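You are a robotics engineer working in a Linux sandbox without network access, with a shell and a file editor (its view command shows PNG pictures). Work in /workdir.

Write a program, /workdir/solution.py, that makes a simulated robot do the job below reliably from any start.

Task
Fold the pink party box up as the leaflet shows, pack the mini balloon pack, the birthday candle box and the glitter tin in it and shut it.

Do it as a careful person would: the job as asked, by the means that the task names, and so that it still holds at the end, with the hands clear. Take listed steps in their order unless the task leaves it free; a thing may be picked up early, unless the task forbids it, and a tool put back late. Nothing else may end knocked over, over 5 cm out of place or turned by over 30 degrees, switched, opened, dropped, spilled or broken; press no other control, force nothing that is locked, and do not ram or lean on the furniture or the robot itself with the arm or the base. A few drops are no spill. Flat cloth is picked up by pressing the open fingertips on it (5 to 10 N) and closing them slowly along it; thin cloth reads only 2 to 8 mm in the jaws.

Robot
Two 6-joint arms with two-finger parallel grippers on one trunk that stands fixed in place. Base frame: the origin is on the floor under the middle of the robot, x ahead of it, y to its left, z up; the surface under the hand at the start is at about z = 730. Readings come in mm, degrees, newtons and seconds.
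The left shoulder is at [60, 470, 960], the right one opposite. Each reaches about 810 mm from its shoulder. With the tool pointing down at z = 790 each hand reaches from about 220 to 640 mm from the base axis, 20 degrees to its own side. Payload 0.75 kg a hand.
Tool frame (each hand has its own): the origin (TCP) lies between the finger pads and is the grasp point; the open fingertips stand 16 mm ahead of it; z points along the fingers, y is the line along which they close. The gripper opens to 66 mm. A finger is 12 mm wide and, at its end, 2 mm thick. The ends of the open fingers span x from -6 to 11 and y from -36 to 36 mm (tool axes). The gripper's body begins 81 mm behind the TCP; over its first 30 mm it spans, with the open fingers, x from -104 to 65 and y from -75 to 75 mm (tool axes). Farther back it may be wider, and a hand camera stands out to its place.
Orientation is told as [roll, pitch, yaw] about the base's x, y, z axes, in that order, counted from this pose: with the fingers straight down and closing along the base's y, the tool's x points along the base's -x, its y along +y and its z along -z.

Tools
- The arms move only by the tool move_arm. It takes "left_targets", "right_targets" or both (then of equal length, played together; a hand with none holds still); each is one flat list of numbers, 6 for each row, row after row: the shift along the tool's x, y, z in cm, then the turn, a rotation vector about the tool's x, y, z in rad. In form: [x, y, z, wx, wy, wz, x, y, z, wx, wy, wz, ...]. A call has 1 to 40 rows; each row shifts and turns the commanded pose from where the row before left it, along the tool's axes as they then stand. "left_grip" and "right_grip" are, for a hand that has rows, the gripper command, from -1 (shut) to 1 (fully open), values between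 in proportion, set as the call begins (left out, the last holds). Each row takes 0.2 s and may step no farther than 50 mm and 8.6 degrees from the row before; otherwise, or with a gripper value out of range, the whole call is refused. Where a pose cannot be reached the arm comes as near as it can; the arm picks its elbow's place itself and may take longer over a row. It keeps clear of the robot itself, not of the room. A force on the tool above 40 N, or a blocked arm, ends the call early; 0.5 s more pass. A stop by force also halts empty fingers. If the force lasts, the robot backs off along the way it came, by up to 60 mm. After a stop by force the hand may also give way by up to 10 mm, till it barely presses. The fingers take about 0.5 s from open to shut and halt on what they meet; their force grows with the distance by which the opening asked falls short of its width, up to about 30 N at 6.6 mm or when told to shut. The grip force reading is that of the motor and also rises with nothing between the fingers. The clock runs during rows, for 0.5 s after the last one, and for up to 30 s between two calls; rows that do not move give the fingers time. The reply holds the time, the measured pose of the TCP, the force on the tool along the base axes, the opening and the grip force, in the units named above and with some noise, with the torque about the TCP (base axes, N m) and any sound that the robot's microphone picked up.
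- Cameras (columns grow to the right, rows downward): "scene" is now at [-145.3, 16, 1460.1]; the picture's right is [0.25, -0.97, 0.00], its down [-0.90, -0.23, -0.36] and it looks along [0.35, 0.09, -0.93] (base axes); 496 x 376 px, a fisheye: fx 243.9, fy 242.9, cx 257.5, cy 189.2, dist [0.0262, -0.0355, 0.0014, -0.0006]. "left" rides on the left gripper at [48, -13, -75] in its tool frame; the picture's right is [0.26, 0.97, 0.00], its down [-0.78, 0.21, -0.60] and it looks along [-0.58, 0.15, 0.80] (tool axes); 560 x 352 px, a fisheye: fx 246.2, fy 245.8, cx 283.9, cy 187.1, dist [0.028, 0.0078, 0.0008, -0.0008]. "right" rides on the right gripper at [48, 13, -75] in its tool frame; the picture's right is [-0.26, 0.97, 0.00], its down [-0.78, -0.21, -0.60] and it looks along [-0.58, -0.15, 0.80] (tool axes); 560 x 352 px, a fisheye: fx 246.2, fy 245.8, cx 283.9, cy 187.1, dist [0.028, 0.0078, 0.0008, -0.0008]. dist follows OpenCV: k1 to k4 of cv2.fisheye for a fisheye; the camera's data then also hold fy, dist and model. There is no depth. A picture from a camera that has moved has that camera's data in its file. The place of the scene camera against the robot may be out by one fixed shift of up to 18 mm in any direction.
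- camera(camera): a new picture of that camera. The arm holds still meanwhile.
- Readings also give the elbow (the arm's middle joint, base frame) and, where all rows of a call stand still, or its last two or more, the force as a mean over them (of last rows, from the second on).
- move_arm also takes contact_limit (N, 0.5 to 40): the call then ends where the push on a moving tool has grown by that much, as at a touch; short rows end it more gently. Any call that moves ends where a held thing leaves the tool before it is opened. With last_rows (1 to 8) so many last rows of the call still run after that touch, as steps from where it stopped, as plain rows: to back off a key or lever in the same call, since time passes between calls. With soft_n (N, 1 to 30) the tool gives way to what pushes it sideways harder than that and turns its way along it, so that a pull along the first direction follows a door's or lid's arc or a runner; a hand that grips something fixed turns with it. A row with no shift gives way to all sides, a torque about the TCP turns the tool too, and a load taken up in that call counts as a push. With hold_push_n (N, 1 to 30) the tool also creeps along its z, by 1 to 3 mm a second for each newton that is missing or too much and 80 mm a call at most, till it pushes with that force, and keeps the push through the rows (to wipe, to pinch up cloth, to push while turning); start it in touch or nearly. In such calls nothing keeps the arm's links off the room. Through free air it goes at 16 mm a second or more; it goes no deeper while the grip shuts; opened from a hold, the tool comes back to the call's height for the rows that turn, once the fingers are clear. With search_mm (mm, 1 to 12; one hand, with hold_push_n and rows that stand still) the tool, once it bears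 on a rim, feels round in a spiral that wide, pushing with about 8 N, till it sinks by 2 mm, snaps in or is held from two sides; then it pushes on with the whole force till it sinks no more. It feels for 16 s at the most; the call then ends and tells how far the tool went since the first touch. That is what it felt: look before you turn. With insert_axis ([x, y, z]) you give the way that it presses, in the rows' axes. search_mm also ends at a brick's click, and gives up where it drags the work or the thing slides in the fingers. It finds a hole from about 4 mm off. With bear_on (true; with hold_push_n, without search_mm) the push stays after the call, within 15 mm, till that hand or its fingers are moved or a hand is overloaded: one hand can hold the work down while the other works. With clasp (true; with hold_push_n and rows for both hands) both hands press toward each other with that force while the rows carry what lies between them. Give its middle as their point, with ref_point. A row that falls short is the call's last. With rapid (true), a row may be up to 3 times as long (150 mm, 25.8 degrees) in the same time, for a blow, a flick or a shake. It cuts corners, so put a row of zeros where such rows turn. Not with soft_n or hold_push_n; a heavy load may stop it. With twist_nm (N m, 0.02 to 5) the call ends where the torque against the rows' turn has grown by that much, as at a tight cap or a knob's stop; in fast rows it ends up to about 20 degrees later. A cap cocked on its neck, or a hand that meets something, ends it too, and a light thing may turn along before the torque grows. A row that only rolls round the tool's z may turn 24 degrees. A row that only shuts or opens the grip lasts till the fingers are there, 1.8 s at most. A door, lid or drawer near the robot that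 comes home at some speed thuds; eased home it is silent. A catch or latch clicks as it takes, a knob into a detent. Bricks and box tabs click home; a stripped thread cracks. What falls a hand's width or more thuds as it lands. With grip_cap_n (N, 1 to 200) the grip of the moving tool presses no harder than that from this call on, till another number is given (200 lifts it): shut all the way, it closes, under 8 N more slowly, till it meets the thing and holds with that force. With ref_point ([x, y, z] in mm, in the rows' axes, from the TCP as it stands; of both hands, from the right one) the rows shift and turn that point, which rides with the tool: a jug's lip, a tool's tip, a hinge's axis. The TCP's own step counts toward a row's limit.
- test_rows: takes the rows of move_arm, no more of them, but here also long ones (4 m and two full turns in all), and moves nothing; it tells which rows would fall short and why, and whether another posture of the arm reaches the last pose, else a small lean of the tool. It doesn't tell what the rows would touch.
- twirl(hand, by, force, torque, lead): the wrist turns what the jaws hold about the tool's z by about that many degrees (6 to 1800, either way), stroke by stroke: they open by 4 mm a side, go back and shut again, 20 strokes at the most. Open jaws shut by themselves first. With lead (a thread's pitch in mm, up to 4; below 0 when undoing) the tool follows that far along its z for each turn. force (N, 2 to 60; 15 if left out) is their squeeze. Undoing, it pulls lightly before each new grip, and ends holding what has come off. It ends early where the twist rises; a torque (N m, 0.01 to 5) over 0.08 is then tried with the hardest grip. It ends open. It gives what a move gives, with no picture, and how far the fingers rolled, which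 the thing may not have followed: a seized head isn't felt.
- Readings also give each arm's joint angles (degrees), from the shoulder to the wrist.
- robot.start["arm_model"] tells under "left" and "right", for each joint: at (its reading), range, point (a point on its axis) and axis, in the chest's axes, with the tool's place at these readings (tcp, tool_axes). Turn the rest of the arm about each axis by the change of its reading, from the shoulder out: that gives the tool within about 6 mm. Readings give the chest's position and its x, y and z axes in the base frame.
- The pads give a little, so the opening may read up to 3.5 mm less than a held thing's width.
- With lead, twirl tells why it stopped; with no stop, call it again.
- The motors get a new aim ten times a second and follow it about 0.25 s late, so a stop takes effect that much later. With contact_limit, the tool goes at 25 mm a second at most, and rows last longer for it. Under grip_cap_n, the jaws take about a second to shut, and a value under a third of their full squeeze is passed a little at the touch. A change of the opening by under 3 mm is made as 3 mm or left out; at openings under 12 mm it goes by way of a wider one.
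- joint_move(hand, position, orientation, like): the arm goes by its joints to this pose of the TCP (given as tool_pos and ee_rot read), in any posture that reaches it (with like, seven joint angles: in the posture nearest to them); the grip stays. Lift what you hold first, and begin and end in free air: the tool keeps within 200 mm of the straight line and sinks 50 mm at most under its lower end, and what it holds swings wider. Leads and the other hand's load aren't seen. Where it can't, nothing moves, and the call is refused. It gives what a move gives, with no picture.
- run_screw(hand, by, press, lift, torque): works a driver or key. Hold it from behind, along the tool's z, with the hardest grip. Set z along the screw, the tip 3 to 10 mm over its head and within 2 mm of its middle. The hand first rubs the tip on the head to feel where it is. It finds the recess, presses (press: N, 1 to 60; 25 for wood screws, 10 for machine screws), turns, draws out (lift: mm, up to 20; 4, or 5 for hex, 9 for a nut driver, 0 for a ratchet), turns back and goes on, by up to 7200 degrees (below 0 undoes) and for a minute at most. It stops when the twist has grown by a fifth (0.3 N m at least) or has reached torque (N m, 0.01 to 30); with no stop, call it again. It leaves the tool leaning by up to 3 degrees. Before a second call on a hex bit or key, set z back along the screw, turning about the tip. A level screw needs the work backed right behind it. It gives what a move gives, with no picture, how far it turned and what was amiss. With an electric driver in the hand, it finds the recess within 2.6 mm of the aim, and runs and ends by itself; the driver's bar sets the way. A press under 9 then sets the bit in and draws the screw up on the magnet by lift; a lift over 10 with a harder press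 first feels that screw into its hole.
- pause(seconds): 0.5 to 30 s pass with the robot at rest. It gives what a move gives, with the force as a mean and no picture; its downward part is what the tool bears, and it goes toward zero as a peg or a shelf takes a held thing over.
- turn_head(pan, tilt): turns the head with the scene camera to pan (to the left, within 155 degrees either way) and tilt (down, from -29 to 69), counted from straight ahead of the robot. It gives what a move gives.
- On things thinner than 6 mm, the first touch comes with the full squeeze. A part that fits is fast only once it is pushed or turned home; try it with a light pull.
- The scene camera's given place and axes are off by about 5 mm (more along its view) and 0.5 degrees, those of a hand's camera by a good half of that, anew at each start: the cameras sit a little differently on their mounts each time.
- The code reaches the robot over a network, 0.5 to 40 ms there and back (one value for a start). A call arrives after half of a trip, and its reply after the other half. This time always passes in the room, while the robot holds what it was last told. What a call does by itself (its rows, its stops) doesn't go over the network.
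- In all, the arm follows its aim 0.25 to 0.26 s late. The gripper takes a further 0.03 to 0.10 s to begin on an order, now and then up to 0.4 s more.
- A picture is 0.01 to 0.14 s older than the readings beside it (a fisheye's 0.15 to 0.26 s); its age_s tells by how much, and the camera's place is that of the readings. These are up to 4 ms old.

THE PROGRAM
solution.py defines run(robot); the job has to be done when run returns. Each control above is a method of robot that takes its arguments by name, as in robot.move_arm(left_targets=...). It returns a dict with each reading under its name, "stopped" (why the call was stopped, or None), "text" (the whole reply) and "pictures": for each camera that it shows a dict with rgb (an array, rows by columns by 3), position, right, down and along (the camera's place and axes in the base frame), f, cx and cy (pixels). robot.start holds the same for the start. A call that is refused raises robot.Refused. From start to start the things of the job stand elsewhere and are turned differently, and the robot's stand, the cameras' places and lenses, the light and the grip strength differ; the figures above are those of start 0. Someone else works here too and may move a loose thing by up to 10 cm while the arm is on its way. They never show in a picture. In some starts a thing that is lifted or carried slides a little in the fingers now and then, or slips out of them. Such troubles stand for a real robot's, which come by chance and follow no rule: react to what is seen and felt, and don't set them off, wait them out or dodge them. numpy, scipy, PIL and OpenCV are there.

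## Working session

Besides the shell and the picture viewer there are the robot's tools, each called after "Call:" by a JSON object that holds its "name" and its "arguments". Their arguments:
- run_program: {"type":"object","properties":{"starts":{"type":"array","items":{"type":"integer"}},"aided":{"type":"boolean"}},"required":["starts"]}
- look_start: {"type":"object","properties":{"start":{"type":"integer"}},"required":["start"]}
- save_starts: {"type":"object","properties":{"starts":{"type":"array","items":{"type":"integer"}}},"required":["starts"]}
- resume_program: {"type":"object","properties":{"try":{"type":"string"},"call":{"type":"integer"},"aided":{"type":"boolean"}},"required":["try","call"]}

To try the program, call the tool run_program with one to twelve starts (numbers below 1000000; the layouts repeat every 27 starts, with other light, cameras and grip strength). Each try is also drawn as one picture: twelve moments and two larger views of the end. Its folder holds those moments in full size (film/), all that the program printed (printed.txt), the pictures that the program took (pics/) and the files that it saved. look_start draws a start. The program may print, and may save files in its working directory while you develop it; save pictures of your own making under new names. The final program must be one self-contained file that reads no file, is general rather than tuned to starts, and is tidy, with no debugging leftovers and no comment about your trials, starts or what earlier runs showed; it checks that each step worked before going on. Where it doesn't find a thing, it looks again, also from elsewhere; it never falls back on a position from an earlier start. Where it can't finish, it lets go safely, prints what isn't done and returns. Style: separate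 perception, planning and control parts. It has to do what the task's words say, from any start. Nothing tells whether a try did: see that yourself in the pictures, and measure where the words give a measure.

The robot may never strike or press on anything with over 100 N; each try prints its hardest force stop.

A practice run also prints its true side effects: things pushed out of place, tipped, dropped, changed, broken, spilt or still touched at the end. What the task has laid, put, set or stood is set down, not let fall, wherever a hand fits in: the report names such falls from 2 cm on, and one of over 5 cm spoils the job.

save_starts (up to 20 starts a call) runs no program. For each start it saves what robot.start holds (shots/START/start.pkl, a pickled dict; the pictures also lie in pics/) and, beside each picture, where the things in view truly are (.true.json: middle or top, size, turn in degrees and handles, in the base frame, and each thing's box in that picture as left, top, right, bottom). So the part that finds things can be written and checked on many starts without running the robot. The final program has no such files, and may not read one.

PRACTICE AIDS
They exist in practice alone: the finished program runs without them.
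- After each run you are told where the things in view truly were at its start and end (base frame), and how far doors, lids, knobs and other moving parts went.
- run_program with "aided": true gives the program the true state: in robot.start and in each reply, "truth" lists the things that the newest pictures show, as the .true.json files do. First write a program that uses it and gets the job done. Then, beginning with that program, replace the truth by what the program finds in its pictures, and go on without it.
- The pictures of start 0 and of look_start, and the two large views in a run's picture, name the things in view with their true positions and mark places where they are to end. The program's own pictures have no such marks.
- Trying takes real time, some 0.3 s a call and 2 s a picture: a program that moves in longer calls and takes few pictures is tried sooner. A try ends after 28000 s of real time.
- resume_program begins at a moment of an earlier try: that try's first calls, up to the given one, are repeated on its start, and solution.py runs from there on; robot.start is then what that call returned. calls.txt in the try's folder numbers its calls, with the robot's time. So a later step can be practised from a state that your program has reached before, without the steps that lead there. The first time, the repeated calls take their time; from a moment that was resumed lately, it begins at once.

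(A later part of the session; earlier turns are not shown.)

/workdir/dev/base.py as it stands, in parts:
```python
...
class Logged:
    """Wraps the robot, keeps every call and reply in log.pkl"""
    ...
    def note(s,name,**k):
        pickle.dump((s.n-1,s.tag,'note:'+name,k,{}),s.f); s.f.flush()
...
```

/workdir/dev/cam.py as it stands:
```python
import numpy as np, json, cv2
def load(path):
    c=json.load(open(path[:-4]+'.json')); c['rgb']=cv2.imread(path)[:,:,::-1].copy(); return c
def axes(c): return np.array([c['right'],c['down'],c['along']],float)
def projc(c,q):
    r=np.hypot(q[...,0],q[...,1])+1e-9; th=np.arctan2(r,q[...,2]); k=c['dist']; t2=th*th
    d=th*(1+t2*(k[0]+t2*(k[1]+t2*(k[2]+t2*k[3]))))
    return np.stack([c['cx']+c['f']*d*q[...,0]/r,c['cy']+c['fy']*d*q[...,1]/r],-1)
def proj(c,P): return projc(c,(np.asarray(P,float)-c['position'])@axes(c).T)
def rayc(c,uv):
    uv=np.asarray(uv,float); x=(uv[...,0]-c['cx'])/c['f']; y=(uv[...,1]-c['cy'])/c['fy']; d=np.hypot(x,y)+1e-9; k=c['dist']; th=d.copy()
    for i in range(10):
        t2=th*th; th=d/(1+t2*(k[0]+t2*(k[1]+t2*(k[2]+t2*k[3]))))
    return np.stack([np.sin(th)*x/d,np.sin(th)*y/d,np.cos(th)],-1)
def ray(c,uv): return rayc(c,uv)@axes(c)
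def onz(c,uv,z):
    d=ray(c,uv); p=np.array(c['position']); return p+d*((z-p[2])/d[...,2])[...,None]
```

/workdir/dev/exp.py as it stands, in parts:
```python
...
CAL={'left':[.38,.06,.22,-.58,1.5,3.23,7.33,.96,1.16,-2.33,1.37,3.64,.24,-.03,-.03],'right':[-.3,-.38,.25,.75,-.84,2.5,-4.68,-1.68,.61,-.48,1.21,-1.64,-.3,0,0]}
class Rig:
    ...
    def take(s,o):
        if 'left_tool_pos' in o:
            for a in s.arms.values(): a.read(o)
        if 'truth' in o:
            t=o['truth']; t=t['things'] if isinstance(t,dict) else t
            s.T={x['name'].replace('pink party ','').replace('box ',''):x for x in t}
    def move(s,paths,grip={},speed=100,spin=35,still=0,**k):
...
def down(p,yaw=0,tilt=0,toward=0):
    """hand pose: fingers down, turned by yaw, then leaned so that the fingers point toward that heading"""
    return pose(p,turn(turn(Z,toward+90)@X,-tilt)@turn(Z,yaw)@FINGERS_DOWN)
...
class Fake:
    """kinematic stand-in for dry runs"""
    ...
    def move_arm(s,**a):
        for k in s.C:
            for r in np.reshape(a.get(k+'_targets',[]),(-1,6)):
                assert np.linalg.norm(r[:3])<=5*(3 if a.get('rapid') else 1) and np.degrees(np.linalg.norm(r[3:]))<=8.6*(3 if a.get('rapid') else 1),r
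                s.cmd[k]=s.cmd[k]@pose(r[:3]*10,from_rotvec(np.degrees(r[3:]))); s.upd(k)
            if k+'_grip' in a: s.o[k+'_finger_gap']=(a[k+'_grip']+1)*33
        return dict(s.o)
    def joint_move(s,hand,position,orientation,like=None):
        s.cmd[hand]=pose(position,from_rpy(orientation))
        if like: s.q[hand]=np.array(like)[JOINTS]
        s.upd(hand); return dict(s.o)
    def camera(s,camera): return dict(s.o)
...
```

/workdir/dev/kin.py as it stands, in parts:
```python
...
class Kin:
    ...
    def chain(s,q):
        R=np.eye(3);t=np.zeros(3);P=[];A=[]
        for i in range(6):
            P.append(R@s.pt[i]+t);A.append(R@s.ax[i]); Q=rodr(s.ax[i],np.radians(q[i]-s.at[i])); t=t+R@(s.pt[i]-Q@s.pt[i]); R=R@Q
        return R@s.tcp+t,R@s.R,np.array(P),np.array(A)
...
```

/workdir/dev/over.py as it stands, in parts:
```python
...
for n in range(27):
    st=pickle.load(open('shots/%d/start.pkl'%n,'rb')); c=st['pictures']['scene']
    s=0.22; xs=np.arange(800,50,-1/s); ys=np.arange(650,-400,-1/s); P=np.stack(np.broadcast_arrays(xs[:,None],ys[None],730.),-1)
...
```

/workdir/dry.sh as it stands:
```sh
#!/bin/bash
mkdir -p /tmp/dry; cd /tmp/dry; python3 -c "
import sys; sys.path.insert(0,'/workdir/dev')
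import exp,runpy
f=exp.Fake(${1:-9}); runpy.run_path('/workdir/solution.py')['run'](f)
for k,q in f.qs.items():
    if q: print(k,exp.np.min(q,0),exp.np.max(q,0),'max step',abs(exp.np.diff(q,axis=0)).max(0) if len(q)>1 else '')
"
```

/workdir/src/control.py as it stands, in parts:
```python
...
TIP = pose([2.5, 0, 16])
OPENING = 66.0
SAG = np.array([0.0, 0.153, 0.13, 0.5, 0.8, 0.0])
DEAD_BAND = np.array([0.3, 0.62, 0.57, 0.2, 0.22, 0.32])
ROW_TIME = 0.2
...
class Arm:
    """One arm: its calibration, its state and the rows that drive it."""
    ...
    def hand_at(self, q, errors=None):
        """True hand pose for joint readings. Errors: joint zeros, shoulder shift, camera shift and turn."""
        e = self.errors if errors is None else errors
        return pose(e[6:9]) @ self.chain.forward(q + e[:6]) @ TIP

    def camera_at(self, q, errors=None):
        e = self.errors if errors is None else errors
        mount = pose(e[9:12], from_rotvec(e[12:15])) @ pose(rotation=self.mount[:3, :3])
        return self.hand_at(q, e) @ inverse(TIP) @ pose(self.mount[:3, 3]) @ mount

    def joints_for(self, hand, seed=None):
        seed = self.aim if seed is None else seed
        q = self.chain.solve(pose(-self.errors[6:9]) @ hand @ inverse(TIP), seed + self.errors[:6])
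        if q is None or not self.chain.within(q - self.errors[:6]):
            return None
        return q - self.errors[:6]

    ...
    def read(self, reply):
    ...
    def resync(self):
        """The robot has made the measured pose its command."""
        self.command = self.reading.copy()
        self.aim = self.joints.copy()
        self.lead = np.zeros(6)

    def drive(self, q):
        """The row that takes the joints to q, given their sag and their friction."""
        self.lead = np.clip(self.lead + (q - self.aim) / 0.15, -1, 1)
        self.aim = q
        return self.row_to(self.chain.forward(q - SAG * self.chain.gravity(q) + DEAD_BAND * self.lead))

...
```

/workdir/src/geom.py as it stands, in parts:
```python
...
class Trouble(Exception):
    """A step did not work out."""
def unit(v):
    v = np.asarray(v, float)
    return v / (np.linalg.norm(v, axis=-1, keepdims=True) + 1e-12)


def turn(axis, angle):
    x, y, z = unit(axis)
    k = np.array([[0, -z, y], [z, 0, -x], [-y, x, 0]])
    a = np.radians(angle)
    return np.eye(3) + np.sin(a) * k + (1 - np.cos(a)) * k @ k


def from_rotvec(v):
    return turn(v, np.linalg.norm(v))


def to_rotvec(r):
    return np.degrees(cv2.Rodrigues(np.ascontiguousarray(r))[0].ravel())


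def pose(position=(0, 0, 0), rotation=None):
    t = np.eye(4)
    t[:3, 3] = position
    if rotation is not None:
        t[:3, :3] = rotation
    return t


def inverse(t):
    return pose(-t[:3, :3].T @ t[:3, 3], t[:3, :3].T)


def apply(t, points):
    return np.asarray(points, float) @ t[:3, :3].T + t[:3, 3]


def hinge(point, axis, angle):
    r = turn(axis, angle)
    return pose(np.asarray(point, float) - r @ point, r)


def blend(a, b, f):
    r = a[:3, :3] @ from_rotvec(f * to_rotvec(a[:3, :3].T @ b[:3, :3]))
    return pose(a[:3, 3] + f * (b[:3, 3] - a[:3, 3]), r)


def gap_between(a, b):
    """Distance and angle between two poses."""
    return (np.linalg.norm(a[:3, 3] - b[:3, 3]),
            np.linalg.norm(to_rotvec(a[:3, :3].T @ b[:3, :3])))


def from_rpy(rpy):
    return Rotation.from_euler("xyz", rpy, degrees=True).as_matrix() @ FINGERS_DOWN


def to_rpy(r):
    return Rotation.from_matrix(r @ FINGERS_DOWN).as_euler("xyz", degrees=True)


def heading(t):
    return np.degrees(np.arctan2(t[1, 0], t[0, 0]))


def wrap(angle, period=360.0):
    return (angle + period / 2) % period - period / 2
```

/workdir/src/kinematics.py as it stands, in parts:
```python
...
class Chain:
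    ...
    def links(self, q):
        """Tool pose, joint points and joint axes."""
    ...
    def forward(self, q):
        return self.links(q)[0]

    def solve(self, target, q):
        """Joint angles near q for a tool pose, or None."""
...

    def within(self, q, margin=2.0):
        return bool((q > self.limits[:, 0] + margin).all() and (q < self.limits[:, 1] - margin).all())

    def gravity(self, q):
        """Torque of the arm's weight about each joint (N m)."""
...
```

View /workdir/v/a.png

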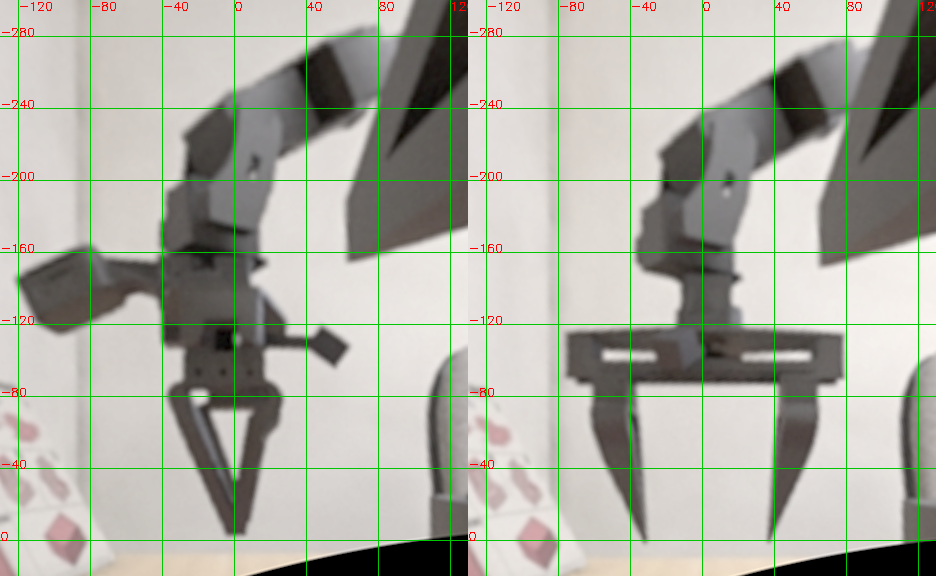

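```bash
cd /workdir
cat > src/box.py <<'E'
from geom import *

# ---------------------------------------------------------------------------
# The box. Its frame lies on the table under the middle of the floor, with x
# towards the lid. Outlines and creases are those of the flat blank.
# ---------------------------------------------------------------------------

TABLE = 730.0
CARD = 3.0
LEFT, RIGHT = 1, -1
SIDE_NAME = {LEFT: "left", RIGHT: "right"}


class Panel:
    """A piece of card. `crease` is a point of its crease, `out` points from there across the panel."""

    def __init__(self, parent, crease, out, outline):
        self.parent = parent
        self.crease = np.array([*crease, CARD / 2])
        self.out = np.array([*out, 0.0])
        self.axis = np.cross(self.out, Z)
        self.outline = np.array(outline, float)
        self.length = ((self.outline - self.crease[:2]) @ self.out[:2]).max()


def both_halves(half):
    return half + [(x, -y) for x, y in reversed(half) if y]


def cut_panels():
    panels = {
        "floor": Panel(None, (0, 0), (1, 0), both_halves([(-51.5, 83.3), (51.5, 83.3)])),
        "front wall": Panel("floor", (-51.5, 0), (-1, 0), both_halves(
            [(-98, 0), (-101, 7), (-107.3, 10), (-107.3, 80), (-51.5, 80)])),
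        "back wall": Panel("floor", (51.5, 0), (1, 0), both_halves([(51.5, 80), (106.4, 80)])),
        "lid": Panel("back wall", (106.4, 0), (1, 0), both_halves([(106.4, 72), (206.2, 72)])),
        "tuck flap": Panel("lid", (206.2, 0), (1, 0), both_halves(
            [(206.2, 67.7), (235, 67.7), (243, 66), (249.4, 61.8), (253.7, 55.3), (255.2, 47.7)])),
    }
    ear = [(54.5, 80), (54.5, 127.7), (89.5, 127.7), (104.5, 100), (104.5, 80)]
    for m, side in SIDE_NAME.items():
        for name, parent, y, outline in (
                ("front ear", "front wall", 80, [(-x, y) for x, y in ear]),
                ("back ear", "back wall", 80, ear),
                ("outer wall", "floor", 83.3, [(-53, 83.3), (-53, 138.3), (53, 138.3), (53, 83.3)]),
                ("wall top", side + " outer wall", 138.3, [(-49.3, 138.3), (-49.3, 145), (49.3, 145), (49.3, 138.3)]),
                ("inner wall", side + " wall top", 145, [(-49.3, 145), (-46.3, 199), (46.3, 199), (49.3, 145)]),
                ("lid wing", "lid", 72, [(109, 72), (122.7, 98.5), (135, 108.2), (152, 118.3), (184, 118.3), (199, 72)])):
            panels[f"{side} {name}"] = Panel(parent, (0, m * y), (0, m), [(x, m * y) for x, y in outline])
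    return panels


PANELS = cut_panels()


class Box:
    """Where the box stands and how far each crease is folded."""

    def __init__(self, x, y, yaw, angles=None):
        self.place = np.array([x, y, yaw], float)
        self.angles = {name: 0.0 for name in PANELS if name != "floor"}
        self.angles.update(angles or {})

    @property
    def frame(self):
        return pose([*self.place[:2], TABLE], turn(Z, self.place[2]))

    def folded(self, changes):
        return Box(*self.place, {**self.angles, **changes})

    def frames(self):
        """For each panel, the pose that takes points of the flat blank to the room."""
        frames = {"floor": self.frame}
        for name, angle in self.angles.items():
            panel = PANELS[name]
            frames[name] = frames[panel.parent] @ hinge(panel.crease, panel.axis, angle)
        return frames
E
cat > dev/clear.py <<'E'
"""clearance model (development only)"""
import sys; sys.path[:0]=['/workdir/dev','/workdir/src']
from box import *
from scipy.spatial import cKDTree
def loft(secs,d):
    """secs: (z,x0,x1,y0,y1) -> surface points"""
    P=[]
    for a,b in zip(secs,secs[1:]):
        for f in np.linspace(0,1,int(abs(a[0]-b[0])/d)+2):
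            z,x0,x1,y0,y1=np.array(a)*(1-f)+np.array(b)*f
            xs=np.linspace(x0,x1,int((x1-x0)/d)+2); ys=np.linspace(y0,y1,int((y1-y0)/d)+2)
            cap=(f==0 and a is secs[0]) or (f==1 and b is secs[-1])
            P+=[(x,y,z) for x in xs for y in ys if cap or x in(x0,x1) or y in(y0,y1)]
    return np.array(P)
FING=loft([(0,-3.5,6,0,2),(-20,-11,11,1.7,10),(-40,-18.5,17,3.5,17),(-60,-26,22,5,24),(-72,-32,25,6,28),(-88,-30,24,6,28)],3)
BODY={'rail':loft([(-88,-24,15,-76,76),(-116,-24,15,-76,76)],6),'cam':loft([(-95,15,63,-25,25),(-118,15,63,-25,25)],6),
      'motor':loft([(-110,-40,25,-20,20),(-160,-40,25,-25,25),(-245,-32,32,-32,32)],8),'d405':loft([(-113,-105,-75,-24,24),(-145,-120,-40,-24,24),(-163,-100,-40,-24,24)],7)}
def parts(gap):
    return {'f+':FING+[0,gap/2,0],'f-':(FING+[0,gap/2,0])*[1,-1,1],**BODY}
def sd2(poly,p):
    a=poly; b=np.roll(poly,-1,0); e=b-a; w=p[:,None]-a; t=np.clip((w*e).sum(2)/(e*e).sum(1),0,1); d=np.linalg.norm(w-t[...,None]*e,axis=2).min(1)
    c=((a[:,1]>p[:,None,1])!=(b[:,1]>p[:,None,1]))&(p[:,None,0]<e[:,0]*(p[:,None,1]-a[:,1])/(e[:,1]+1e-9)+a[:,0])
    return np.where(c.sum(1)%2,-d,d)
def clearance(box,hand,gap,lim=8,skip=()):
    out={}; F=box.frames() if box else {}
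    for pn,P in parts(gap).items():
        W=apply(hand,P)
        out[pn,'table']=W[:,2].min()-TABLE
        out[pn,'platform']=np.hypot(np.maximum(W[:,0]-177,0),np.maximum(W[:,2]-837,0)).min()-8
        for n,f in F.items():
            q=apply(inverse(f),W); dz=abs(q[:,2]-1.5)-1.5; o=PANELS[n].outline; m=(dz<lim)&(q[:,:2]>o.min(0)-lim).all(1)&(q[:,:2]<o.max(0)+lim).all(1)
            if not m.any(): continue
            d=sd2(o,q[m,:2]); dz=dz[m]
            out[pn,n]=np.where(d<0,np.where(dz<0,d,dz),np.hypot(d,np.maximum(dz,0))).min()
    return {k:v for k,v in out.items() if v<lim and k[1] not in skip}
def cloud(arm,q,gap):
    h=arm.hand_at(q); _,p,_=arm.chain.links(q); P=[apply(h,x[::2]) for x in parts(gap).values()]
    S=np.array([[1,0,0],[-1,0,0],[0,1,0],[0,-1,0],[0,0,1],[0,0,-1]])*32
    for a,b in((p[4],p[2]),):
        for f in np.linspace(0,1,12): P.append(a+f*(b-a)+S)
    return np.vstack(P)
def between(a,qa,ga,b,qb,gb): return cKDTree(cloud(a,qa,ga)).query(cloud(b,qb,gb))[0].min()
def fmt(c): return ' '.join('%s/%s:%.0f'%(a,''.join(w[0] for w in b.split()) if ' ' in b else b,v) for (a,b),v in sorted(c.items(),key=lambda kv:kv[1]))
E
python3 - <<'E'
import sys; sys.path[:0]=['/workdir/dev','/workdir/src']
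from exp import *; from clear import *
f=Fake(9); L=Arm(f.start,'left'); R=Arm(f.start,'right')
# horizontal reach of the wrist
for z in (733,780,830,900):
    for d in range(700,400,-2):
        if L.joints_for(down([60+d*.8,470-d*.6,z]),np.array([37,60,20,0,100,37.])) is not None: print(z,d); break
print(L.chain.home,R.chain.home)
E
```

```text
733 590
780 596
830 596
900 582
[38.2 13.6 87.1  0.1 80.6 38. ] [51.4 13.8 73.3  0.1 94.2 51. ]
```

```bash
cd /workdir; cat > dev/t7.py <<'E'
import sys;sys.path.insert(0,'/workdir/dev')
from cam import *; import pickle
ims=[]
for n in (17,16,7,21,14,5):
    st=pickle.load(open('shots/%d/start.pkl'%n,'rb')); c=st['pictures']['scene']
    s=0.5; xs=np.arange(850,150,-1/s); ys=np.arange(800,-50,-1/s); P=np.stack(np.broadcast_arrays(xs[:,None],ys[None],730.),-1)
    uv=proj(c,P).astype(np.float32); im=cv2.remap(c['rgb'][:,:,::-1].copy(),uv[...,0],uv[...,1],cv2.INTER_CUBIC); im=np.clip(im*1.2,0,255).astype(np.uint8)
    for x in range(200,801,100):
        for y in range(0,701,100): cv2.circle(im,(int((800-y)*s),int((850-x)*s)),1,(255,0,0),-1)
        cv2.putText(im,str(x),(395,int((850-x)*s)),0,0.4,(255,0,0))
    for y in range(100,701,100): cv2.putText(im,str(y),(int((800-y)*s)-10,345),0,0.4,(0,255,255))
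    cv2.putText(im,str(n),(3,12),0,0.45,(0,0,255),1); ims.append(im)
cv2.imwrite('v/a.png',np.vstack([np.hstack(ims[i:i+3]) for i in range(0,6,3)]))
E
python3 dev/t7.py
```

```text
(no output)
```

View /workdir/v/a.png

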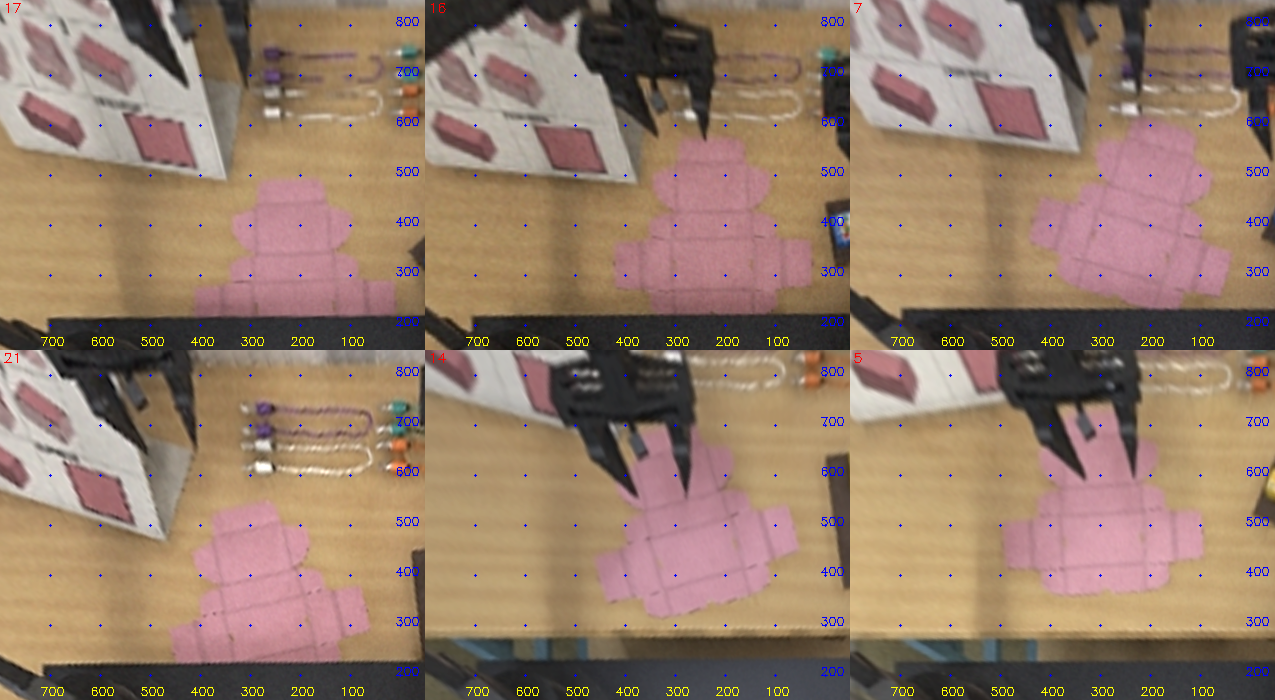

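```bash
cd /workdir
python3 - <<'E'
import re
s=open('src/kinematics.py').read()
s=s.replace('''    def within(self''','''    def posture(self, target):
        """Joint angles for a tool pose with the elbow up and the wrist bent forward, or None."""
        wrist = apply(target, apply(inverse(self.tool), self.points[4])) - self.points[1]
        swing = np.degrees(np.arctan2(wrist[1], wrist[0])) * self.axes[0, 2]
        home = self.points[4] - self.points[1]
        q = self.home.copy()
        q[0] += swing - np.degrees(np.arctan2(home[1], home[0])) * self.axes[0, 2]
        q[1:5] = 30, 90, 0, 60
        q[5] += wrap(to_rotvec(self.forward(q)[:3, :3].T @ target[:3, :3])[2])
        q = self.solve(target, q)
        if q is None:
            return None
        if wrap(q[4]) < 0:
            q[3:] = q[3] + 180, -q[4], q[5] + 180
        return wrap(q)

    def within(self''')
open('src/kinematics.py','w').write(s)
s=open('src/control.py').read()
s=s.replace('''    def joints_for(self, hand, seed=None):
        seed = self.aim if seed is None else seed
        q = self.chain.solve(pose(-self.errors[6:9]) @ hand @ inverse(TIP), seed + self.errors[:6])
''','''    def joints_for(self, hand, seed=None):
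        """Joint readings for a hand pose, next to the seed if one is given; None if out of reach."""
        tool = pose(-self.errors[6:9]) @ hand @ inverse(TIP)
        q = self.chain.posture(tool) if seed is None else self.chain.solve(tool, seed + self.errors[:6])
''')
s=s.replace('''        self.lead = np.zeros(6)
''','''        self.lead = np.zeros(6)
        self.trim = np.zeros(6)
''')
s=s.replace("q - SAG * self.chain.gravity(q) + DEAD_BAND","q + self.trim - SAG * self.chain.gravity(q) + DEAD_BAND")
s+='''

class Body:
    """Both arms, moved by hand poses in the base frame."""

    def __init__(self, robot):
        self.robot = robot
        self.left, self.right = Arm(robot.start, "left"), Arm(robot.start, "right")
        self.heard = ""

    def take(self, reply):
        self.left.read(reply)
        self.right.read(reply)
        self.heard += reply.get("text", "")
        return reply

    def wake(self):
        """Makes the commanded poses known."""
        for arm in (self.left, self.right):
            position, rpy = arm.reading[:3, 3] + 3 * Z, to_rpy(arm.reading[:3, :3])
            self.take(self.robot.joint_move(hand=arm.side, position=position.tolist(), orientation=rpy.tolist()))
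            arm.resync()
            arm.command = pose(position, from_rpy(rpy))

    def play(self, arm, path, gap=None, still=0, **options):
        """Runs through joint positions, a row each. Returns why it stopped early, or None."""
        path = list(path) + [path[-1]] * still
        if gap is not None:
            options[arm.side + "_grip"] = float(np.clip(2 * gap / OPENING - 1, -1, 1))
        for first in range(0, len(path), 40):
            rows = [float(v) for q in path[first:first + 40] for v in arm.drive(q)]
            reply = self.take(self.robot.move_arm(**{arm.side + "_targets": rows}, **options))
            if reply["stopped"]:
                arm.resync()
                return reply["stopped"]
        return None

    def move(self, arm, poses, speed=120, spin=30, **options):
        """Straight lines through the poses."""
        path, here = [arm.aim], arm.goal
        for target in poses:
            distance, angle = gap_between(here, target)
            rows = max(1, int(np.ceil(max(distance / speed, angle / spin) / ROW_TIME)))
            for row in range(1, rows + 1):
                path.append(arm.joints_for(blend(here, target, row / rows), path[-1]))
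                if path[-1] is None:
                    raise Trouble(f"the {arm.side} arm does not reach {np.round(target[:3, 3])}")
            here = target
        return self.play(arm, path[1:], **options)

    def swing(self, arm, target, **options):
        """To a pose by the joints, in free air."""
        end = arm.joints_for(target)
        if end is None:
            raise Trouble(f"the {arm.side} arm does not reach {np.round(target[:3, 3])}")
        probe = [arm.chain.forward(q) for q in np.linspace(arm.aim, end, 11)]
        distance, angle = 10 * np.max([gap_between(a, b) for a, b in zip(probe, probe[1:])], axis=0)
        rows = int(np.ceil(max(distance / 35, angle / 6.8, np.abs(end - arm.aim).max() / 8, 1)))
        arm.trim[:] = 0
        return self.play(arm, np.linspace(arm.aim, end, rows + 1)[1:], **options)

    def grip(self, arm, gap, still=2, **options):
        return self.play(arm, [arm.aim], gap=gap, still=still, **options)

    @staticmethod
    def trim(arm):
        """Takes up the error by which the arm has come to rest in free air."""
        arm.trim += np.clip(arm.aim - arm.joints, -1, 1)
'''
open('src/control.py','w').write(s)
E
cat > src/plan.py <<'E'
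from box import *

# ---------------------------------------------------------------------------
# Planning: hand poses for the moves that fold the box
# ---------------------------------------------------------------------------


def hand_pose(point, pointing, camera):
    """The fingers point along `pointing`; the small camera is on the side of `camera`."""
    z = unit(pointing)
    y = unit(np.cross(z, camera))
    return pose(point, np.column_stack([np.cross(y, z), y, z]))


def lean(tilt, toward):
    """Downward, tilted towards a heading."""
    return turn(Z, toward) @ turn(Y, -tilt) @ -Z


def raised(hand, height):
    return pose(height * Z) @ hand


def backed(hand, distance):
    return hand @ pose(-distance * Z)


def edge_lift(box, name, along, camera):
    """One fingertip presses inside the crease, the other stands at the flap's edge; the hand rolls about the first."""
    panel = PANELS[name]
    pivot = panel.crease + panel.out * (panel.length + 3.5 - 66) + panel.axis * along + CARD / 2 * Z

    def at(roll, height, gap):
        return box.frame @ pose(pivot + height * Z, turn(panel.axis, roll)) @ hand_pose(panel.out * gap / 2, -Z, camera)
    return at


def hold_down(box, side, x=0.0, y=115.0, tilt=35.0):
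    """Shut fingers on a flat side flap, coming from that side."""
    return box.frame @ hand_pose([x, side * y, CARD], lean(tilt, -90 * side), -Z)


def edge_point(box, name, along):
    """A point of the outer lower edge of a flap, in the box's frame."""
    panel = PANELS[name]
    flat = panel.crease + panel.out * panel.length + panel.axis * along - CARD / 2 * Z
    return apply(inverse(box.frame) @ box.frames()[name], flat)
E
cat > dev/rig.py <<'E'
import sys; sys.path[:0]=['/workdir/dev','/workdir/src']
from exp import Logged,CAL,Fake,shots,readlog
from control import *
from plan import *
import clear
def short(n): return ''.join(w[0] for w in n.split()) if ' ' in n else n
class Rig(Body):
    """start-9 calibration + true state"""
    def __init__(s,robot,resumed=False):
        s.dry=isinstance(robot,Fake); s.T={}; super().__init__(Logged(robot))
        for a in(s.left,s.right): a.errors=np.array(CAL[a.side],float)
        s.box=None; s.truth(robot.start)
    def take(s,o):
        super().take(o); s.truth(o)
        if o.get('stopped'): print('STOP',o['stopped'][:110])
        t=o.get('text','')
        for w in('click','thud','crack'):
            if w in t: print('HEARD',t[max(0,t.find(w)-40):t.find(w)+60].replace('\n',' '))
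        return o
    def truth(s,o):
        if 'truth' not in o or (s.dry and s.box): return
        t=o['truth']; t=t['things'] if isinstance(t,dict) else t
        s.T={x['name'].replace('pink party ','').replace('box ',''):x for x in t}
        ang=dict(s.box.angles) if s.box else {}; ang.update({n:x['now'] for n,x in s.T.items() if n in PANELS})
        p=s.T['box']['centre'][:2]+[s.T['box']['yaw']+90] if 'box' in s.T else s.box.place
        N=[n for n in s.T if n in PANELS and 'ear' not in n and 'wing' not in n]
        def res(x):
            F=Box(*x,ang).frames(); return np.concatenate([(apply(F[n],PANELS[n].crease)-s.T[n]['pivot'])[:2] for n in N]+[(x-p)*[1,1,.5]])
        s.box=Box(*least_squares(res,np.array(p,float)).x,ang)
    def shot(s,cam):
        o=s.robot.camera(camera=cam); s.truth(o); A={a.side:a for a in(s.left,s.right)}
        s.robot.note('shot',cam=cam,hands={n:a.hand for n,a in A.items()},cams={n:a.camera_at(a.joints) for n,a in A.items()},gaps={n:a.gap for n,a in A.items()},joints={n:a.joints for n,a in A.items()},box=(s.box.place,s.box.angles))
    def show(s,lab,a,*names):
        if s.dry: return
        B=s.box.frame; h=inverse(B)@a.hand; f=lambda v,p=1:'['+' '.join('%.*f'%(p,x) for x in v)+']'
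        print(lab,f(h[:3,3]),'e',f(B[:3,:3].T@(a.hand-a.goal)[:3,3]),'g%.0f'%a.gap,'F',f(B[:3,:3].T@a.force,0),' '.join('%s=%.0f%s'%(short(n),s.box.angles[n],'' if n in s.T else '?') for n in names),f(s.box.place,0),'t%s'%s.T.get('box',{}).get('tilt'))
    def assume(s,place=None,**k):
        if s.dry: s.box=Box(*(s.box.place if place is None else place),{**s.box.angles,**{n.replace('_',' '):v for n,v in k.items()}})
    def check(s,lab,a,poses,gap,boxes=None,lim=8):
        if not s.dry: return
        out={}; o=s.right if a is s.left else s.left; d=1e9; Q=[]
        for i,h in enumerate(poses):
            for k,v in clear.clearance(boxes[i] if boxes else s.box,h,gap,lim).items(): out[k]=min(v,out.get(k,99))
            q=a.joints_for(h)
            if q is None: print('  NO IK',i); continue
            Q.append(q); d=min(d,clear.between(a,q,gap,o,o.aim,o.gap))
        print(lab,clear.fmt(out),'| arms %.0f'%d,'| q',np.min(Q,0).round(),np.max(Q,0).round())
E
cat > solution.py <<'E'
import sys; sys.path.insert(0,'/workdir/dev')
from rig import *
def lift(g,a,name,along,camera):
    at=edge_lift(g.box,name,along,camera)
    g.check('lift '+name,a,[at(-2.3,0,66),at(40,0,60)],66)
    g.swing(a,at(-2.3,70,66),gap=66,grip_cap_n=200); g.move(a,[at(-2.3,8,66)]); g.show('hover',a); g.trim(a)
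    g.move(a,[at(-2.3,-3,66)],speed=25); g.show('down',a)
    g.move(a,[at(-2.3,-3,61)],gap=0,grip_cap_n=6,still=3); g.show('pinch',a)
    g.move(a,[at(r,-3.5,60) for r in range(4,41,6)],spin=40); g.show('roll',a,name)
    g.move(a,[at(40,15,60),at(20,70,60)],gap=66,grip_cap_n=200); g.assume(**{name:15}); g.show('off',a,name)
def sweep(g,a,name,along,camera,states,gap,preload=4,names=()):
    out=PANELS[name].out; P=[]
    e=edge_point(g.box,name,along)[2]-4.5
    def at(p): return g.box.frame@hand_pose(p-out*gap/2,-Z,camera)
    p0=edge_point(g.box,name,along)-e*Z
    for b in states: P.append(at(edge_point(b,name,along)-e*Z-preload*out))
    g.check('sweep '+name,a,P,gap,states)
    g.swing(a,at(p0+8*out+70*Z),gap=gap); g.move(a,[at(p0+8*out)]); g.trim(a); g.show('by',a,*names)
    for i in range(0,len(P),4): g.move(a,P[i:i+4],speed=70); g.show('sw',a,*names)
    return P[-1]
def run(robot):
    g=Rig(robot); L,R=g.left,g.right; g.wake(); g.shot('scene')
    h=lambda b,z:b.frame@hand_pose([30,0,CARD+z],-Z,-X)
    for tgt in[(345,235,15),(350,215,0)]:
        b=g.box; g.move(L,[h(b,30),h(b,8)]); g.trim(L); g.move(L,[h(b,-1.5)],speed=25); g.show('press',L)
        g.move(L,[h(Box(*tgt),-1.5)],speed=50,spin=15); g.show('drag',L); g.assume(tgt); g.move(L,[h(Box(*tgt),40)]); g.show('up',L)
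    lift(g,L,'front wall',30,Y)
    H=hold_down(g.box,RIGHT); g.check('hold',R,[H],0)
    g.swing(R,raised(H,120),gap=0); g.move(R,[raised(H,8)]); g.trim(R); g.move(R,[raised(H,-2.5)],speed=25); g.show('hold',R)
    a0=g.box.angles['front wall']
    P=sweep(g,L,'front wall',30,Y,[g.box.folded({'front wall':t}) for t in np.linspace(a0,100,12)],50,names=['front wall'])
    g.move(L,[g.box.frame@pose([-25,0,0])@inverse(g.box.frame)@P]); g.move(L,[raised(L.goal,90)]); g.show('off',L,'front wall'); g.assume(front_wall=88)
    g.move(R,[pose([-40,0,0])@R.goal],speed=40); g.show('shift',R); g.assume((310,215,0))
    lift(g,L,'tuck flap',-25,Y)
    t0=g.box.angles['tuck flap']; N=['back wall','lid','tuck flap']
    P=sweep(g,L,'tuck flap',0,Y,[g.box.folded({'back wall':t,'lid':min(10,t*.5),'tuck flap':t0+min(4,t*.2)}) for t in np.linspace(0,104,24)],40,names=N)
    g.move(L,[pose([60,0,40])@L.goal]); g.move(L,[raised(L.goal,50)]); g.show('off',L,*N); g.shot('right'); g.shot('scene')
E
./dry.sh
```

```text
lift front wall f+/floor:-16 f+/table:-0 f-/table:0 f-/fw:3 f+/fw:7 rail/platform:7 | arms 278 | q [ 32.  22. 102.  -4.  23. -73.] [ 49.  39. 131.  22.  73. -40.]
hold f+/row:-22 f-/row:-22 f+/table:-0 f-/table:-0 | arms 20 | q [ 57.  58.  65.  35.  33. -62.] [ 57.  58.  65.  35.  33. -62.]
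sweep front wall f-/fw:-11 f+/fw:1 f+/floor:2 f+/table:4 f-/table:4 | arms 10 | q [ 40.  18. 120.   1.  26. -53.] [ 48.  22. 130.   1.  39. -45.]
lift tuck flap f-/lid:-23 f-/table:-0 f+/table:0 f+/tf:3 | arms 66 | q [ 26.  37.  69. -89.  21. -68.] [ 36.  52. 109.   2.  60.  26.]
sweep tuck flap f+/tf:-9 f-/tf:0 f-/lid:2 f+/table:4 f-/table:4 | arms 86 | q [ 28.  -1.  65.   1.  60. -65.] [ 54.  53. 119.   1.  69. -39.]
left [ 25.4  -2.6  59.  -90.8  18.8 -73.8] [ 54.8  55.8 132.3  22.3  81.2  48.7] max step [ 3.3  6.8  8.  24.6  9.4 25.6]
right [ 51.3  14.8  63.3   0.1  27.8 -62.8] [60.8 58.1 74.  37.8 94.9 51. ] max step [0.8 2.6 2.9 1.8 3.2 6.3]
```

```bash
cd /workdir; sed -i 's/np.where(dz<0,d,dz)/np.where(dz<-1,d,dz)/' dev/clear.py; sed -i "s/'front wall',30,Y/'front wall',30,-Y/g; s/range(4,41,6)/range(4,35,6)/; s/at(40,0,60)/at(34,0,60)/; s/at(40,15,60),at(20,70,60)/at(34,15,60),at(10,70,60)/" solution.py; ./dry.sh
```

```text
lift front wall f-/floor:-13 f-/table:0 f+/table:0 f+/fw:3 f-/fw:7 rail/platform:7 | arms 309 | q [ 33.  22. 108.  -4.  23. 108.] [ 48.  36. 132.  20.  65. 139.]
hold f+/row:-16 f-/row:-16 f+/table:-0 f-/table:-0 | arms 64 | q [ 57.  58.  65.  35.  33. -62.] [ 57.  58.  65.  35.  33. -62.]
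sweep front wall f+/fw:-11 f-/fw:1 f-/floor:2 f+/table:4 f-/table:4 | arms 61 | q [ 39.  18. 120.   1.  26. 126.] [ 47.  22. 131.   1.  38. 134.]
lift tuck flap f-/lid:-20 f-/table:0 f+/table:0 f+/tf:3 | arms 76 | q [ 26.  37.  69. -65.  19. -68.] [ 34.  52. 105.   2.  60.   0.]
sweep tuck flap f+/tf:-9 f-/tf:0 f-/lid:2 f+/table:4 f-/table:4 | arms 86 | q [ 28.  -1.  65.   1.  60. -65.] [ 54.  53. 119.   1.  69. -39.]
left [ 25.4  -2.6  59.  -66.2  18.8 -68. ] [ 54.8  55.8 133.1  20.8  81.2 139.3] max step [ 3.7  5.3  8.  24.5  9.8 25.4]
right [ 51.3  14.8  63.3   0.1  27.8 -62.8] [60.8 58.1 74.  37.8 94.9 51. ] max step [0.8 2.6 2.9 1.8 3.2 6.3]
```

Call:
{"name": "run_program", "arguments": {"starts": [9], "aided": true}}

```text
start 9: the program ran to its end; ended at 70 s after 46 calls; force stops 1, the hardest at 40 N; side effects: partybox right side is still touched; picture: runs/017_start9/film.png
truly, at the start (base frame, mm): pink party box middle [358.0, 220.0, 731.0], turned -92.0 degrees; mini balloon pack middle [347.0, -141.0, 747.0], turned 90.0 degrees; pink party box inside top [362.0, 220.0, 733.0], turned -92.0 degrees; birthday candle box middle [517.0, -151.0, 747.0], turned 83.0 degrees; glitter tin middle [432.0, -146.0, 747.0], turned 86.0 degrees; pink party box back wall middle [437.0, 218.0, 731.0], turned to -0.0 degrees (shut 90.0, open 0.0); pink party box right back ear middle [433.0, 116.0, 731.0], turned to 0.0 degrees (shut 90.0, open 0.0); pink party box front wall middle [280.0, 222.0, 731.0], turned to 0.0 degrees (shut 90.0, open 0.0); pink party box right outer wall middle [355.0, 109.0, 731.0], turned to -0.0 degrees (shut 90.0, open 0.0); pink party box left back ear middle [439.0, 320.0, 731.0], turned to 0.0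 degrees (shut 90.0, open 0.0); pink party box left outer wall middle [362.0, 331.0, 731.0], turned to -0.0 degrees (shut 90.0, open 0.0); pink party box lid middle [515.0, 215.0, 731.0], turned to -0.0 degrees (shut 90.0, open 0.0); pink party box right wall top middle [354.0, 78.0, 731.0], turned to -0.0 degrees (shut 90.0, open 0.0); pink party box right front ear middle [278.0, 120.0, 731.0], turned to -0.0 degrees (shut 90.0, open 0.0); pink party box left wall top middle [362.0, 362.0, 731.0], turned to -0.0 degrees (shut 90.0, open 0.0); pink party box right lid wing middle [513.0, 124.0, 731.0], turned to 0.0 degrees (shut 90.0, open 0.0)
truly, at the end (base frame, mm): pink party box middle [333.0, 217.0, 731.0], turned -96.0 degrees; mini balloon pack middle [347.0, -141.0, 747.0], turned 90.0 degrees; pink party box inside top [337.0, 217.0, 733.0], turned -96.0 degrees; birthday candle box middle [517.0, -151.0, 747.0], turned 83.0 degrees; glitter tin middle [432.0, -146.0, 747.0], turned 86.0 degrees; pink party box right outer wall middle [321.0, 107.0, 731.0], turned to -0.0 degrees (shut 90.0, open 0.0); pink party box right wall top middle [318.0, 76.0, 732.0], turned to 0.4 degrees (shut 90.0, open 0.0); pink party box right inner wall middle [315.0, 47.0, 732.0], turned to -0.0 degrees (shut 90.0, open 0.0); pink party box right front ear middle [246.0, 124.0, 738.0], turned to 0.2 degrees (shut 90.0, open 0.0); pink party box right back ear middle [400.0, 107.0, 732.0], turned to 1.2 degrees (shut 90.0, open 0.0); pink party box front wall middle [256.0, 226.0, 738.0], turned to 14.8 degrees (shut 90.0, open 0.0); pink party box back wall middle [412.0, 209.0, 732.0], turned to 0.1 degrees (shut 90.0, open 0.0); pink party box right lid wing middle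 [480.0, 109.0, 732.0], turned to 1.2 degrees (shut 90.0, open 0.0); pink party box lid middle [489.0, 201.0, 732.0], turned to -0.1 degrees (shut 90.0, open 0.0); pink party box left outer wall middle [345.0, 328.0, 732.0], turned to 0.1 degrees (shut 90.0, open 0.0); pink party box left front ear middle [268.0, 327.0, 738.0], turned to 0.2 degrees (shut 90.0, open 0.0)
truly, parts that move: pink party box back wall turns from 90 (shut) to 0 (open) degrees: -0 at the start, -0 to 0.1 on the way, 0.1 at the end; pink party box right back ear turns from 90 (shut) to 0 (open) degrees: 0 at the start, 0 to 1.4 on the way, 1.2 at the end; pink party box front wall turns from 90 (shut) to 0 (open) degrees: 0 at the start, 0 to 38.2 on the way, 14.8 at the end; pink party box right outer wall turns from 90 (shut) to 0 (open) degrees: -0 at the start, -0 to 0.3 on the way, -0 at the end; pink party box left back ear turns from 90 (shut) to 0 (open) degrees: 0 at the start, 0 to 0.4 on the way, 0.4 at the end; pink party box left outer wall turns from 90 (shut) to 0 (open) degrees: -0 at the start, -0 to 0.9 on the way, 0.1 at the end; pink party box lid turns from 90 (shut) to 0 (open) degrees: -0 at the start, -0.1 to -0 on the way, -0.1 at the end; pink party box right wall top turns from 90 (shut) to 0 (open) degrees: -0 at the start, -0 to 0.4 on the way, 0.4 at the end
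0.2 0.4 2.0] g66 F [-6 3 12]  [358 220 -2] t0
drag [32.7 8.6 4.0] e [4.1 -4.3 2.5] g66 F [5 -4 -1]  [345 230 -0] t0
up [29.2 12.1 40.1] e [-0.2 -0.3 -2.9] g66 F [-0 1 -5]  [345 231 -0] t0
press [30.3 -1.6 3.6] e [0.3 -1.6 2.1] g66 F [-6 5 8]  [345 231 -0] t0
drag [33.2 -6.7 3.6] e [2.5 1.4 2.1] g66 F [-5 8 7]  [349 223 0] t0
up [32.7 -8.9 42.8] e [2.0 -1.2 -0.2] g66 F [1 -0 -6]  [349 223 0] t0
hover [-79.3 32.9 10.2] e [-1.6 2.9 0.6] g66 F [3 -2 3]  [349 223 0] t0
down [-79.5 33.4 2.1] e [-1.7 3.4 3.4] g65 F [-9 12 27]  [349 223 0] t0
pinch [-77.1 33.4 2.2] e [1.4 -0.5 3.5] g58 F [-10 9 23]  [353 219 0] t0
roll [-73.0 33.3 19.6] e [1.6 -2.0 3.4] g55 F [-6 4 12] fw=38 [354 217 0] t0
STOP stopped in row 2 (left hand): the force on the tool passed its limit at 40 N (the readings are from after the 
off [-76.5 33.1 22.8] e [0.0 0.0 0.0] g64 F [3 -2 5] fw=13 [355 217 0] t0
hold [0.2 -112.9 8.4] e [1.0 5.1 7.9] g0 F [-7 -11 10]  [355 220 0] t0
by [-85.5 31.0 10.3] e [3.7 1.0 5.8] g50 F [2 -1 3] fw=13 [356 220 0] t0
sw [-75.1 21.8 26.3] e [2.9 -3.7 0.7] g50 F [-2 -0 -6] fw=15 [364 220 -3] t0
sw [-52.0 22.0 44.5] e [2.4 -4.7 -0.2] g50 F [-2 1 -5] fw=15 [364 220 -3] t0
sw [-22.9 23.9 47.7] e [1.4 -4.4 -0.8] g50 F [-8 4 2] fw=15 [364 220 -3] t0
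off [-49.0 23.7 139.3] e [0.3 -4.6 0.8] g50 F [0 0 -5] fw=15 [364 220 -3] t0
shift [-1.7 -113.9 8.2] e [13.7 1.7 7.7] g0 F [8 10 -1]  [344 215 -7] t0
hover [232.5 22.8 20.6] e [4.4 -3.8 10.9] g66 F [-0 -1 3]  [341 216 -7] t0
down [229.4 26.8 1.8] e [1.2 0.3 3.1] g66 F [-17 6 6]  [341 216 -7] t0
pinch [228.2 26.8 2.1] e [2.9 0.1 3.3] g53 F [11 -4 2]  [342 216 -7] t0
roll [221.6 27.9 12.6] e [1.0 1.5 -3.7] g21 F [7 -4 -5] tf=0 [341 216 -7] t0
off [233.9 23.0 77.4] e [1.2 2.2 -0.8] g66 F [-13 5 2] tf=0 [334 218 -6] t0
by [247.8 0.4 14.6] e [4.6 0.4 10.1] g40 F [-2 1 3] bw=0? lid=-0 tf=0 [334 218 -6] t0
sw [219.5 -0.6 69.8] e [-0.7 -1.1 -1.5] g40 F [18 -7 -3] bw=0 lid=-0 tf=-0 [334 218 -6] t0
sw [183.6 -1.2 132.4] e [-0.4 -1.6 -2.5] g40 F [15 -7 -2] bw=0 lid=-0 tf=-0 [334 218 -6] t0
sw [136.0 -2.0 175.3] e [-0.3 -2.2 -1.8] g40 F [14 -7 0] bw=0 lid=-0 tf=-0 [334 218 -6] t0
sw [77.4 -2.8 200.3] e [-0.2 -3.2 -2.0] g40 F [11 -5 1] bw=0 lid=-0 tf=-0? [334 218 -6] t0
sw [12.9 -0.3 207.4] e [-1.3 -0.5 -0.7] g40 F [9 -5 0] bw=0 lid=-0 tf=-0? [334 217 -6] t0
sw [-48.2 -2.0 192.8] e [-0.4 -2.2 -1.0] g40 F [7 -5 -1] bw=0 lid=-0 tf=-0? [334 217 -6] t0
off [11.3 6.2 283.7] e [-0.8 -0.4 -0.1] g40 F [0 -0 -5] bw=0 lid=-0 tf=-0? [333 217 -6] t0
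```

```bash
cd /workdir; cp solution.py dev/e17.py
cat > solution.py <<'E'
import sys; sys.path.insert(0,'/workdir/dev')
from rig import *
import pickle
def run(robot):
    g=Rig(robot); g.wake(); rng=np.random.default_rng(1); D=[]
    def rec(a,tag): D.append(dict(side=a.side,tag=tag,aim=a.aim.copy(),cmd=a.chain.solve(a.command,a.aim),q=a.joints.copy(),lead=a.lead.copy(),g=a.chain.gravity(a.joints),F=a.force.copy()))
    for a,m in((g.left,1),(g.right,-1)):
        home=a.goal; n=0
        while n<26:
            H=hand_pose([rng.uniform(290,560),m*rng.uniform(-60,260),rng.uniform(800,880)],lean(rng.uniform(0,40),m*rng.uniform(-130,-80)),turn(Z,rng.uniform(-70,70))@-X)
            q=a.joints_for(H); H2=pose(rng.uniform(-20,20,3),None)@H@pose(rotation=from_rotvec(rng.uniform(-4,4,3)))
            if q is None or a.joints_for(H2) is None or q[4]<20 or q[2]<25 or H[1,3]*m<-40 and H[0,3]<380: continue
            n+=1; g.swing(a,H); rec(a,'swing'); g.move(a,[H2],speed=rng.choice([25,120])); rec(a,'move')
            if n%6==0: g.play(a,[a.aim],still=5); rec(a,'wait')
        H=hand_pose([480,m*120,830],-Z,-X); g.swing(a,H); g.move(a,[raised(H,20)]); rec(a,'top')
        import control; B=control.DEAD_BAND.copy(); control.DEAD_BAND[:]=0
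        for z in list(range(20,-21,-4))+list(range(-16,25,4)): g.move(a,[raised(H,z)]); rec(a,'step%d'%z)
        control.DEAD_BAND[:]=B
        g.swing(a,home)
    pickle.dump(D,open('servo.pkl','wb'))
E
./dry.sh | tail -3
```

```text
left [ 13.6   0.6  28.9  -0.1  21.7 -64.1] [ 53.2  61.9 136.6  58.7  81.4  85.4] max step [ 6.1  7.  13.2 10.6  8.1 12.8]
right [ 11.3  14.2  35.2  -1.6  38.9 -58.2] [ 65.5  58.7 111.5  47.6  95.1  86.1] max step [ 4.6  7.4 12.   9.7  7.4 13.8]
```

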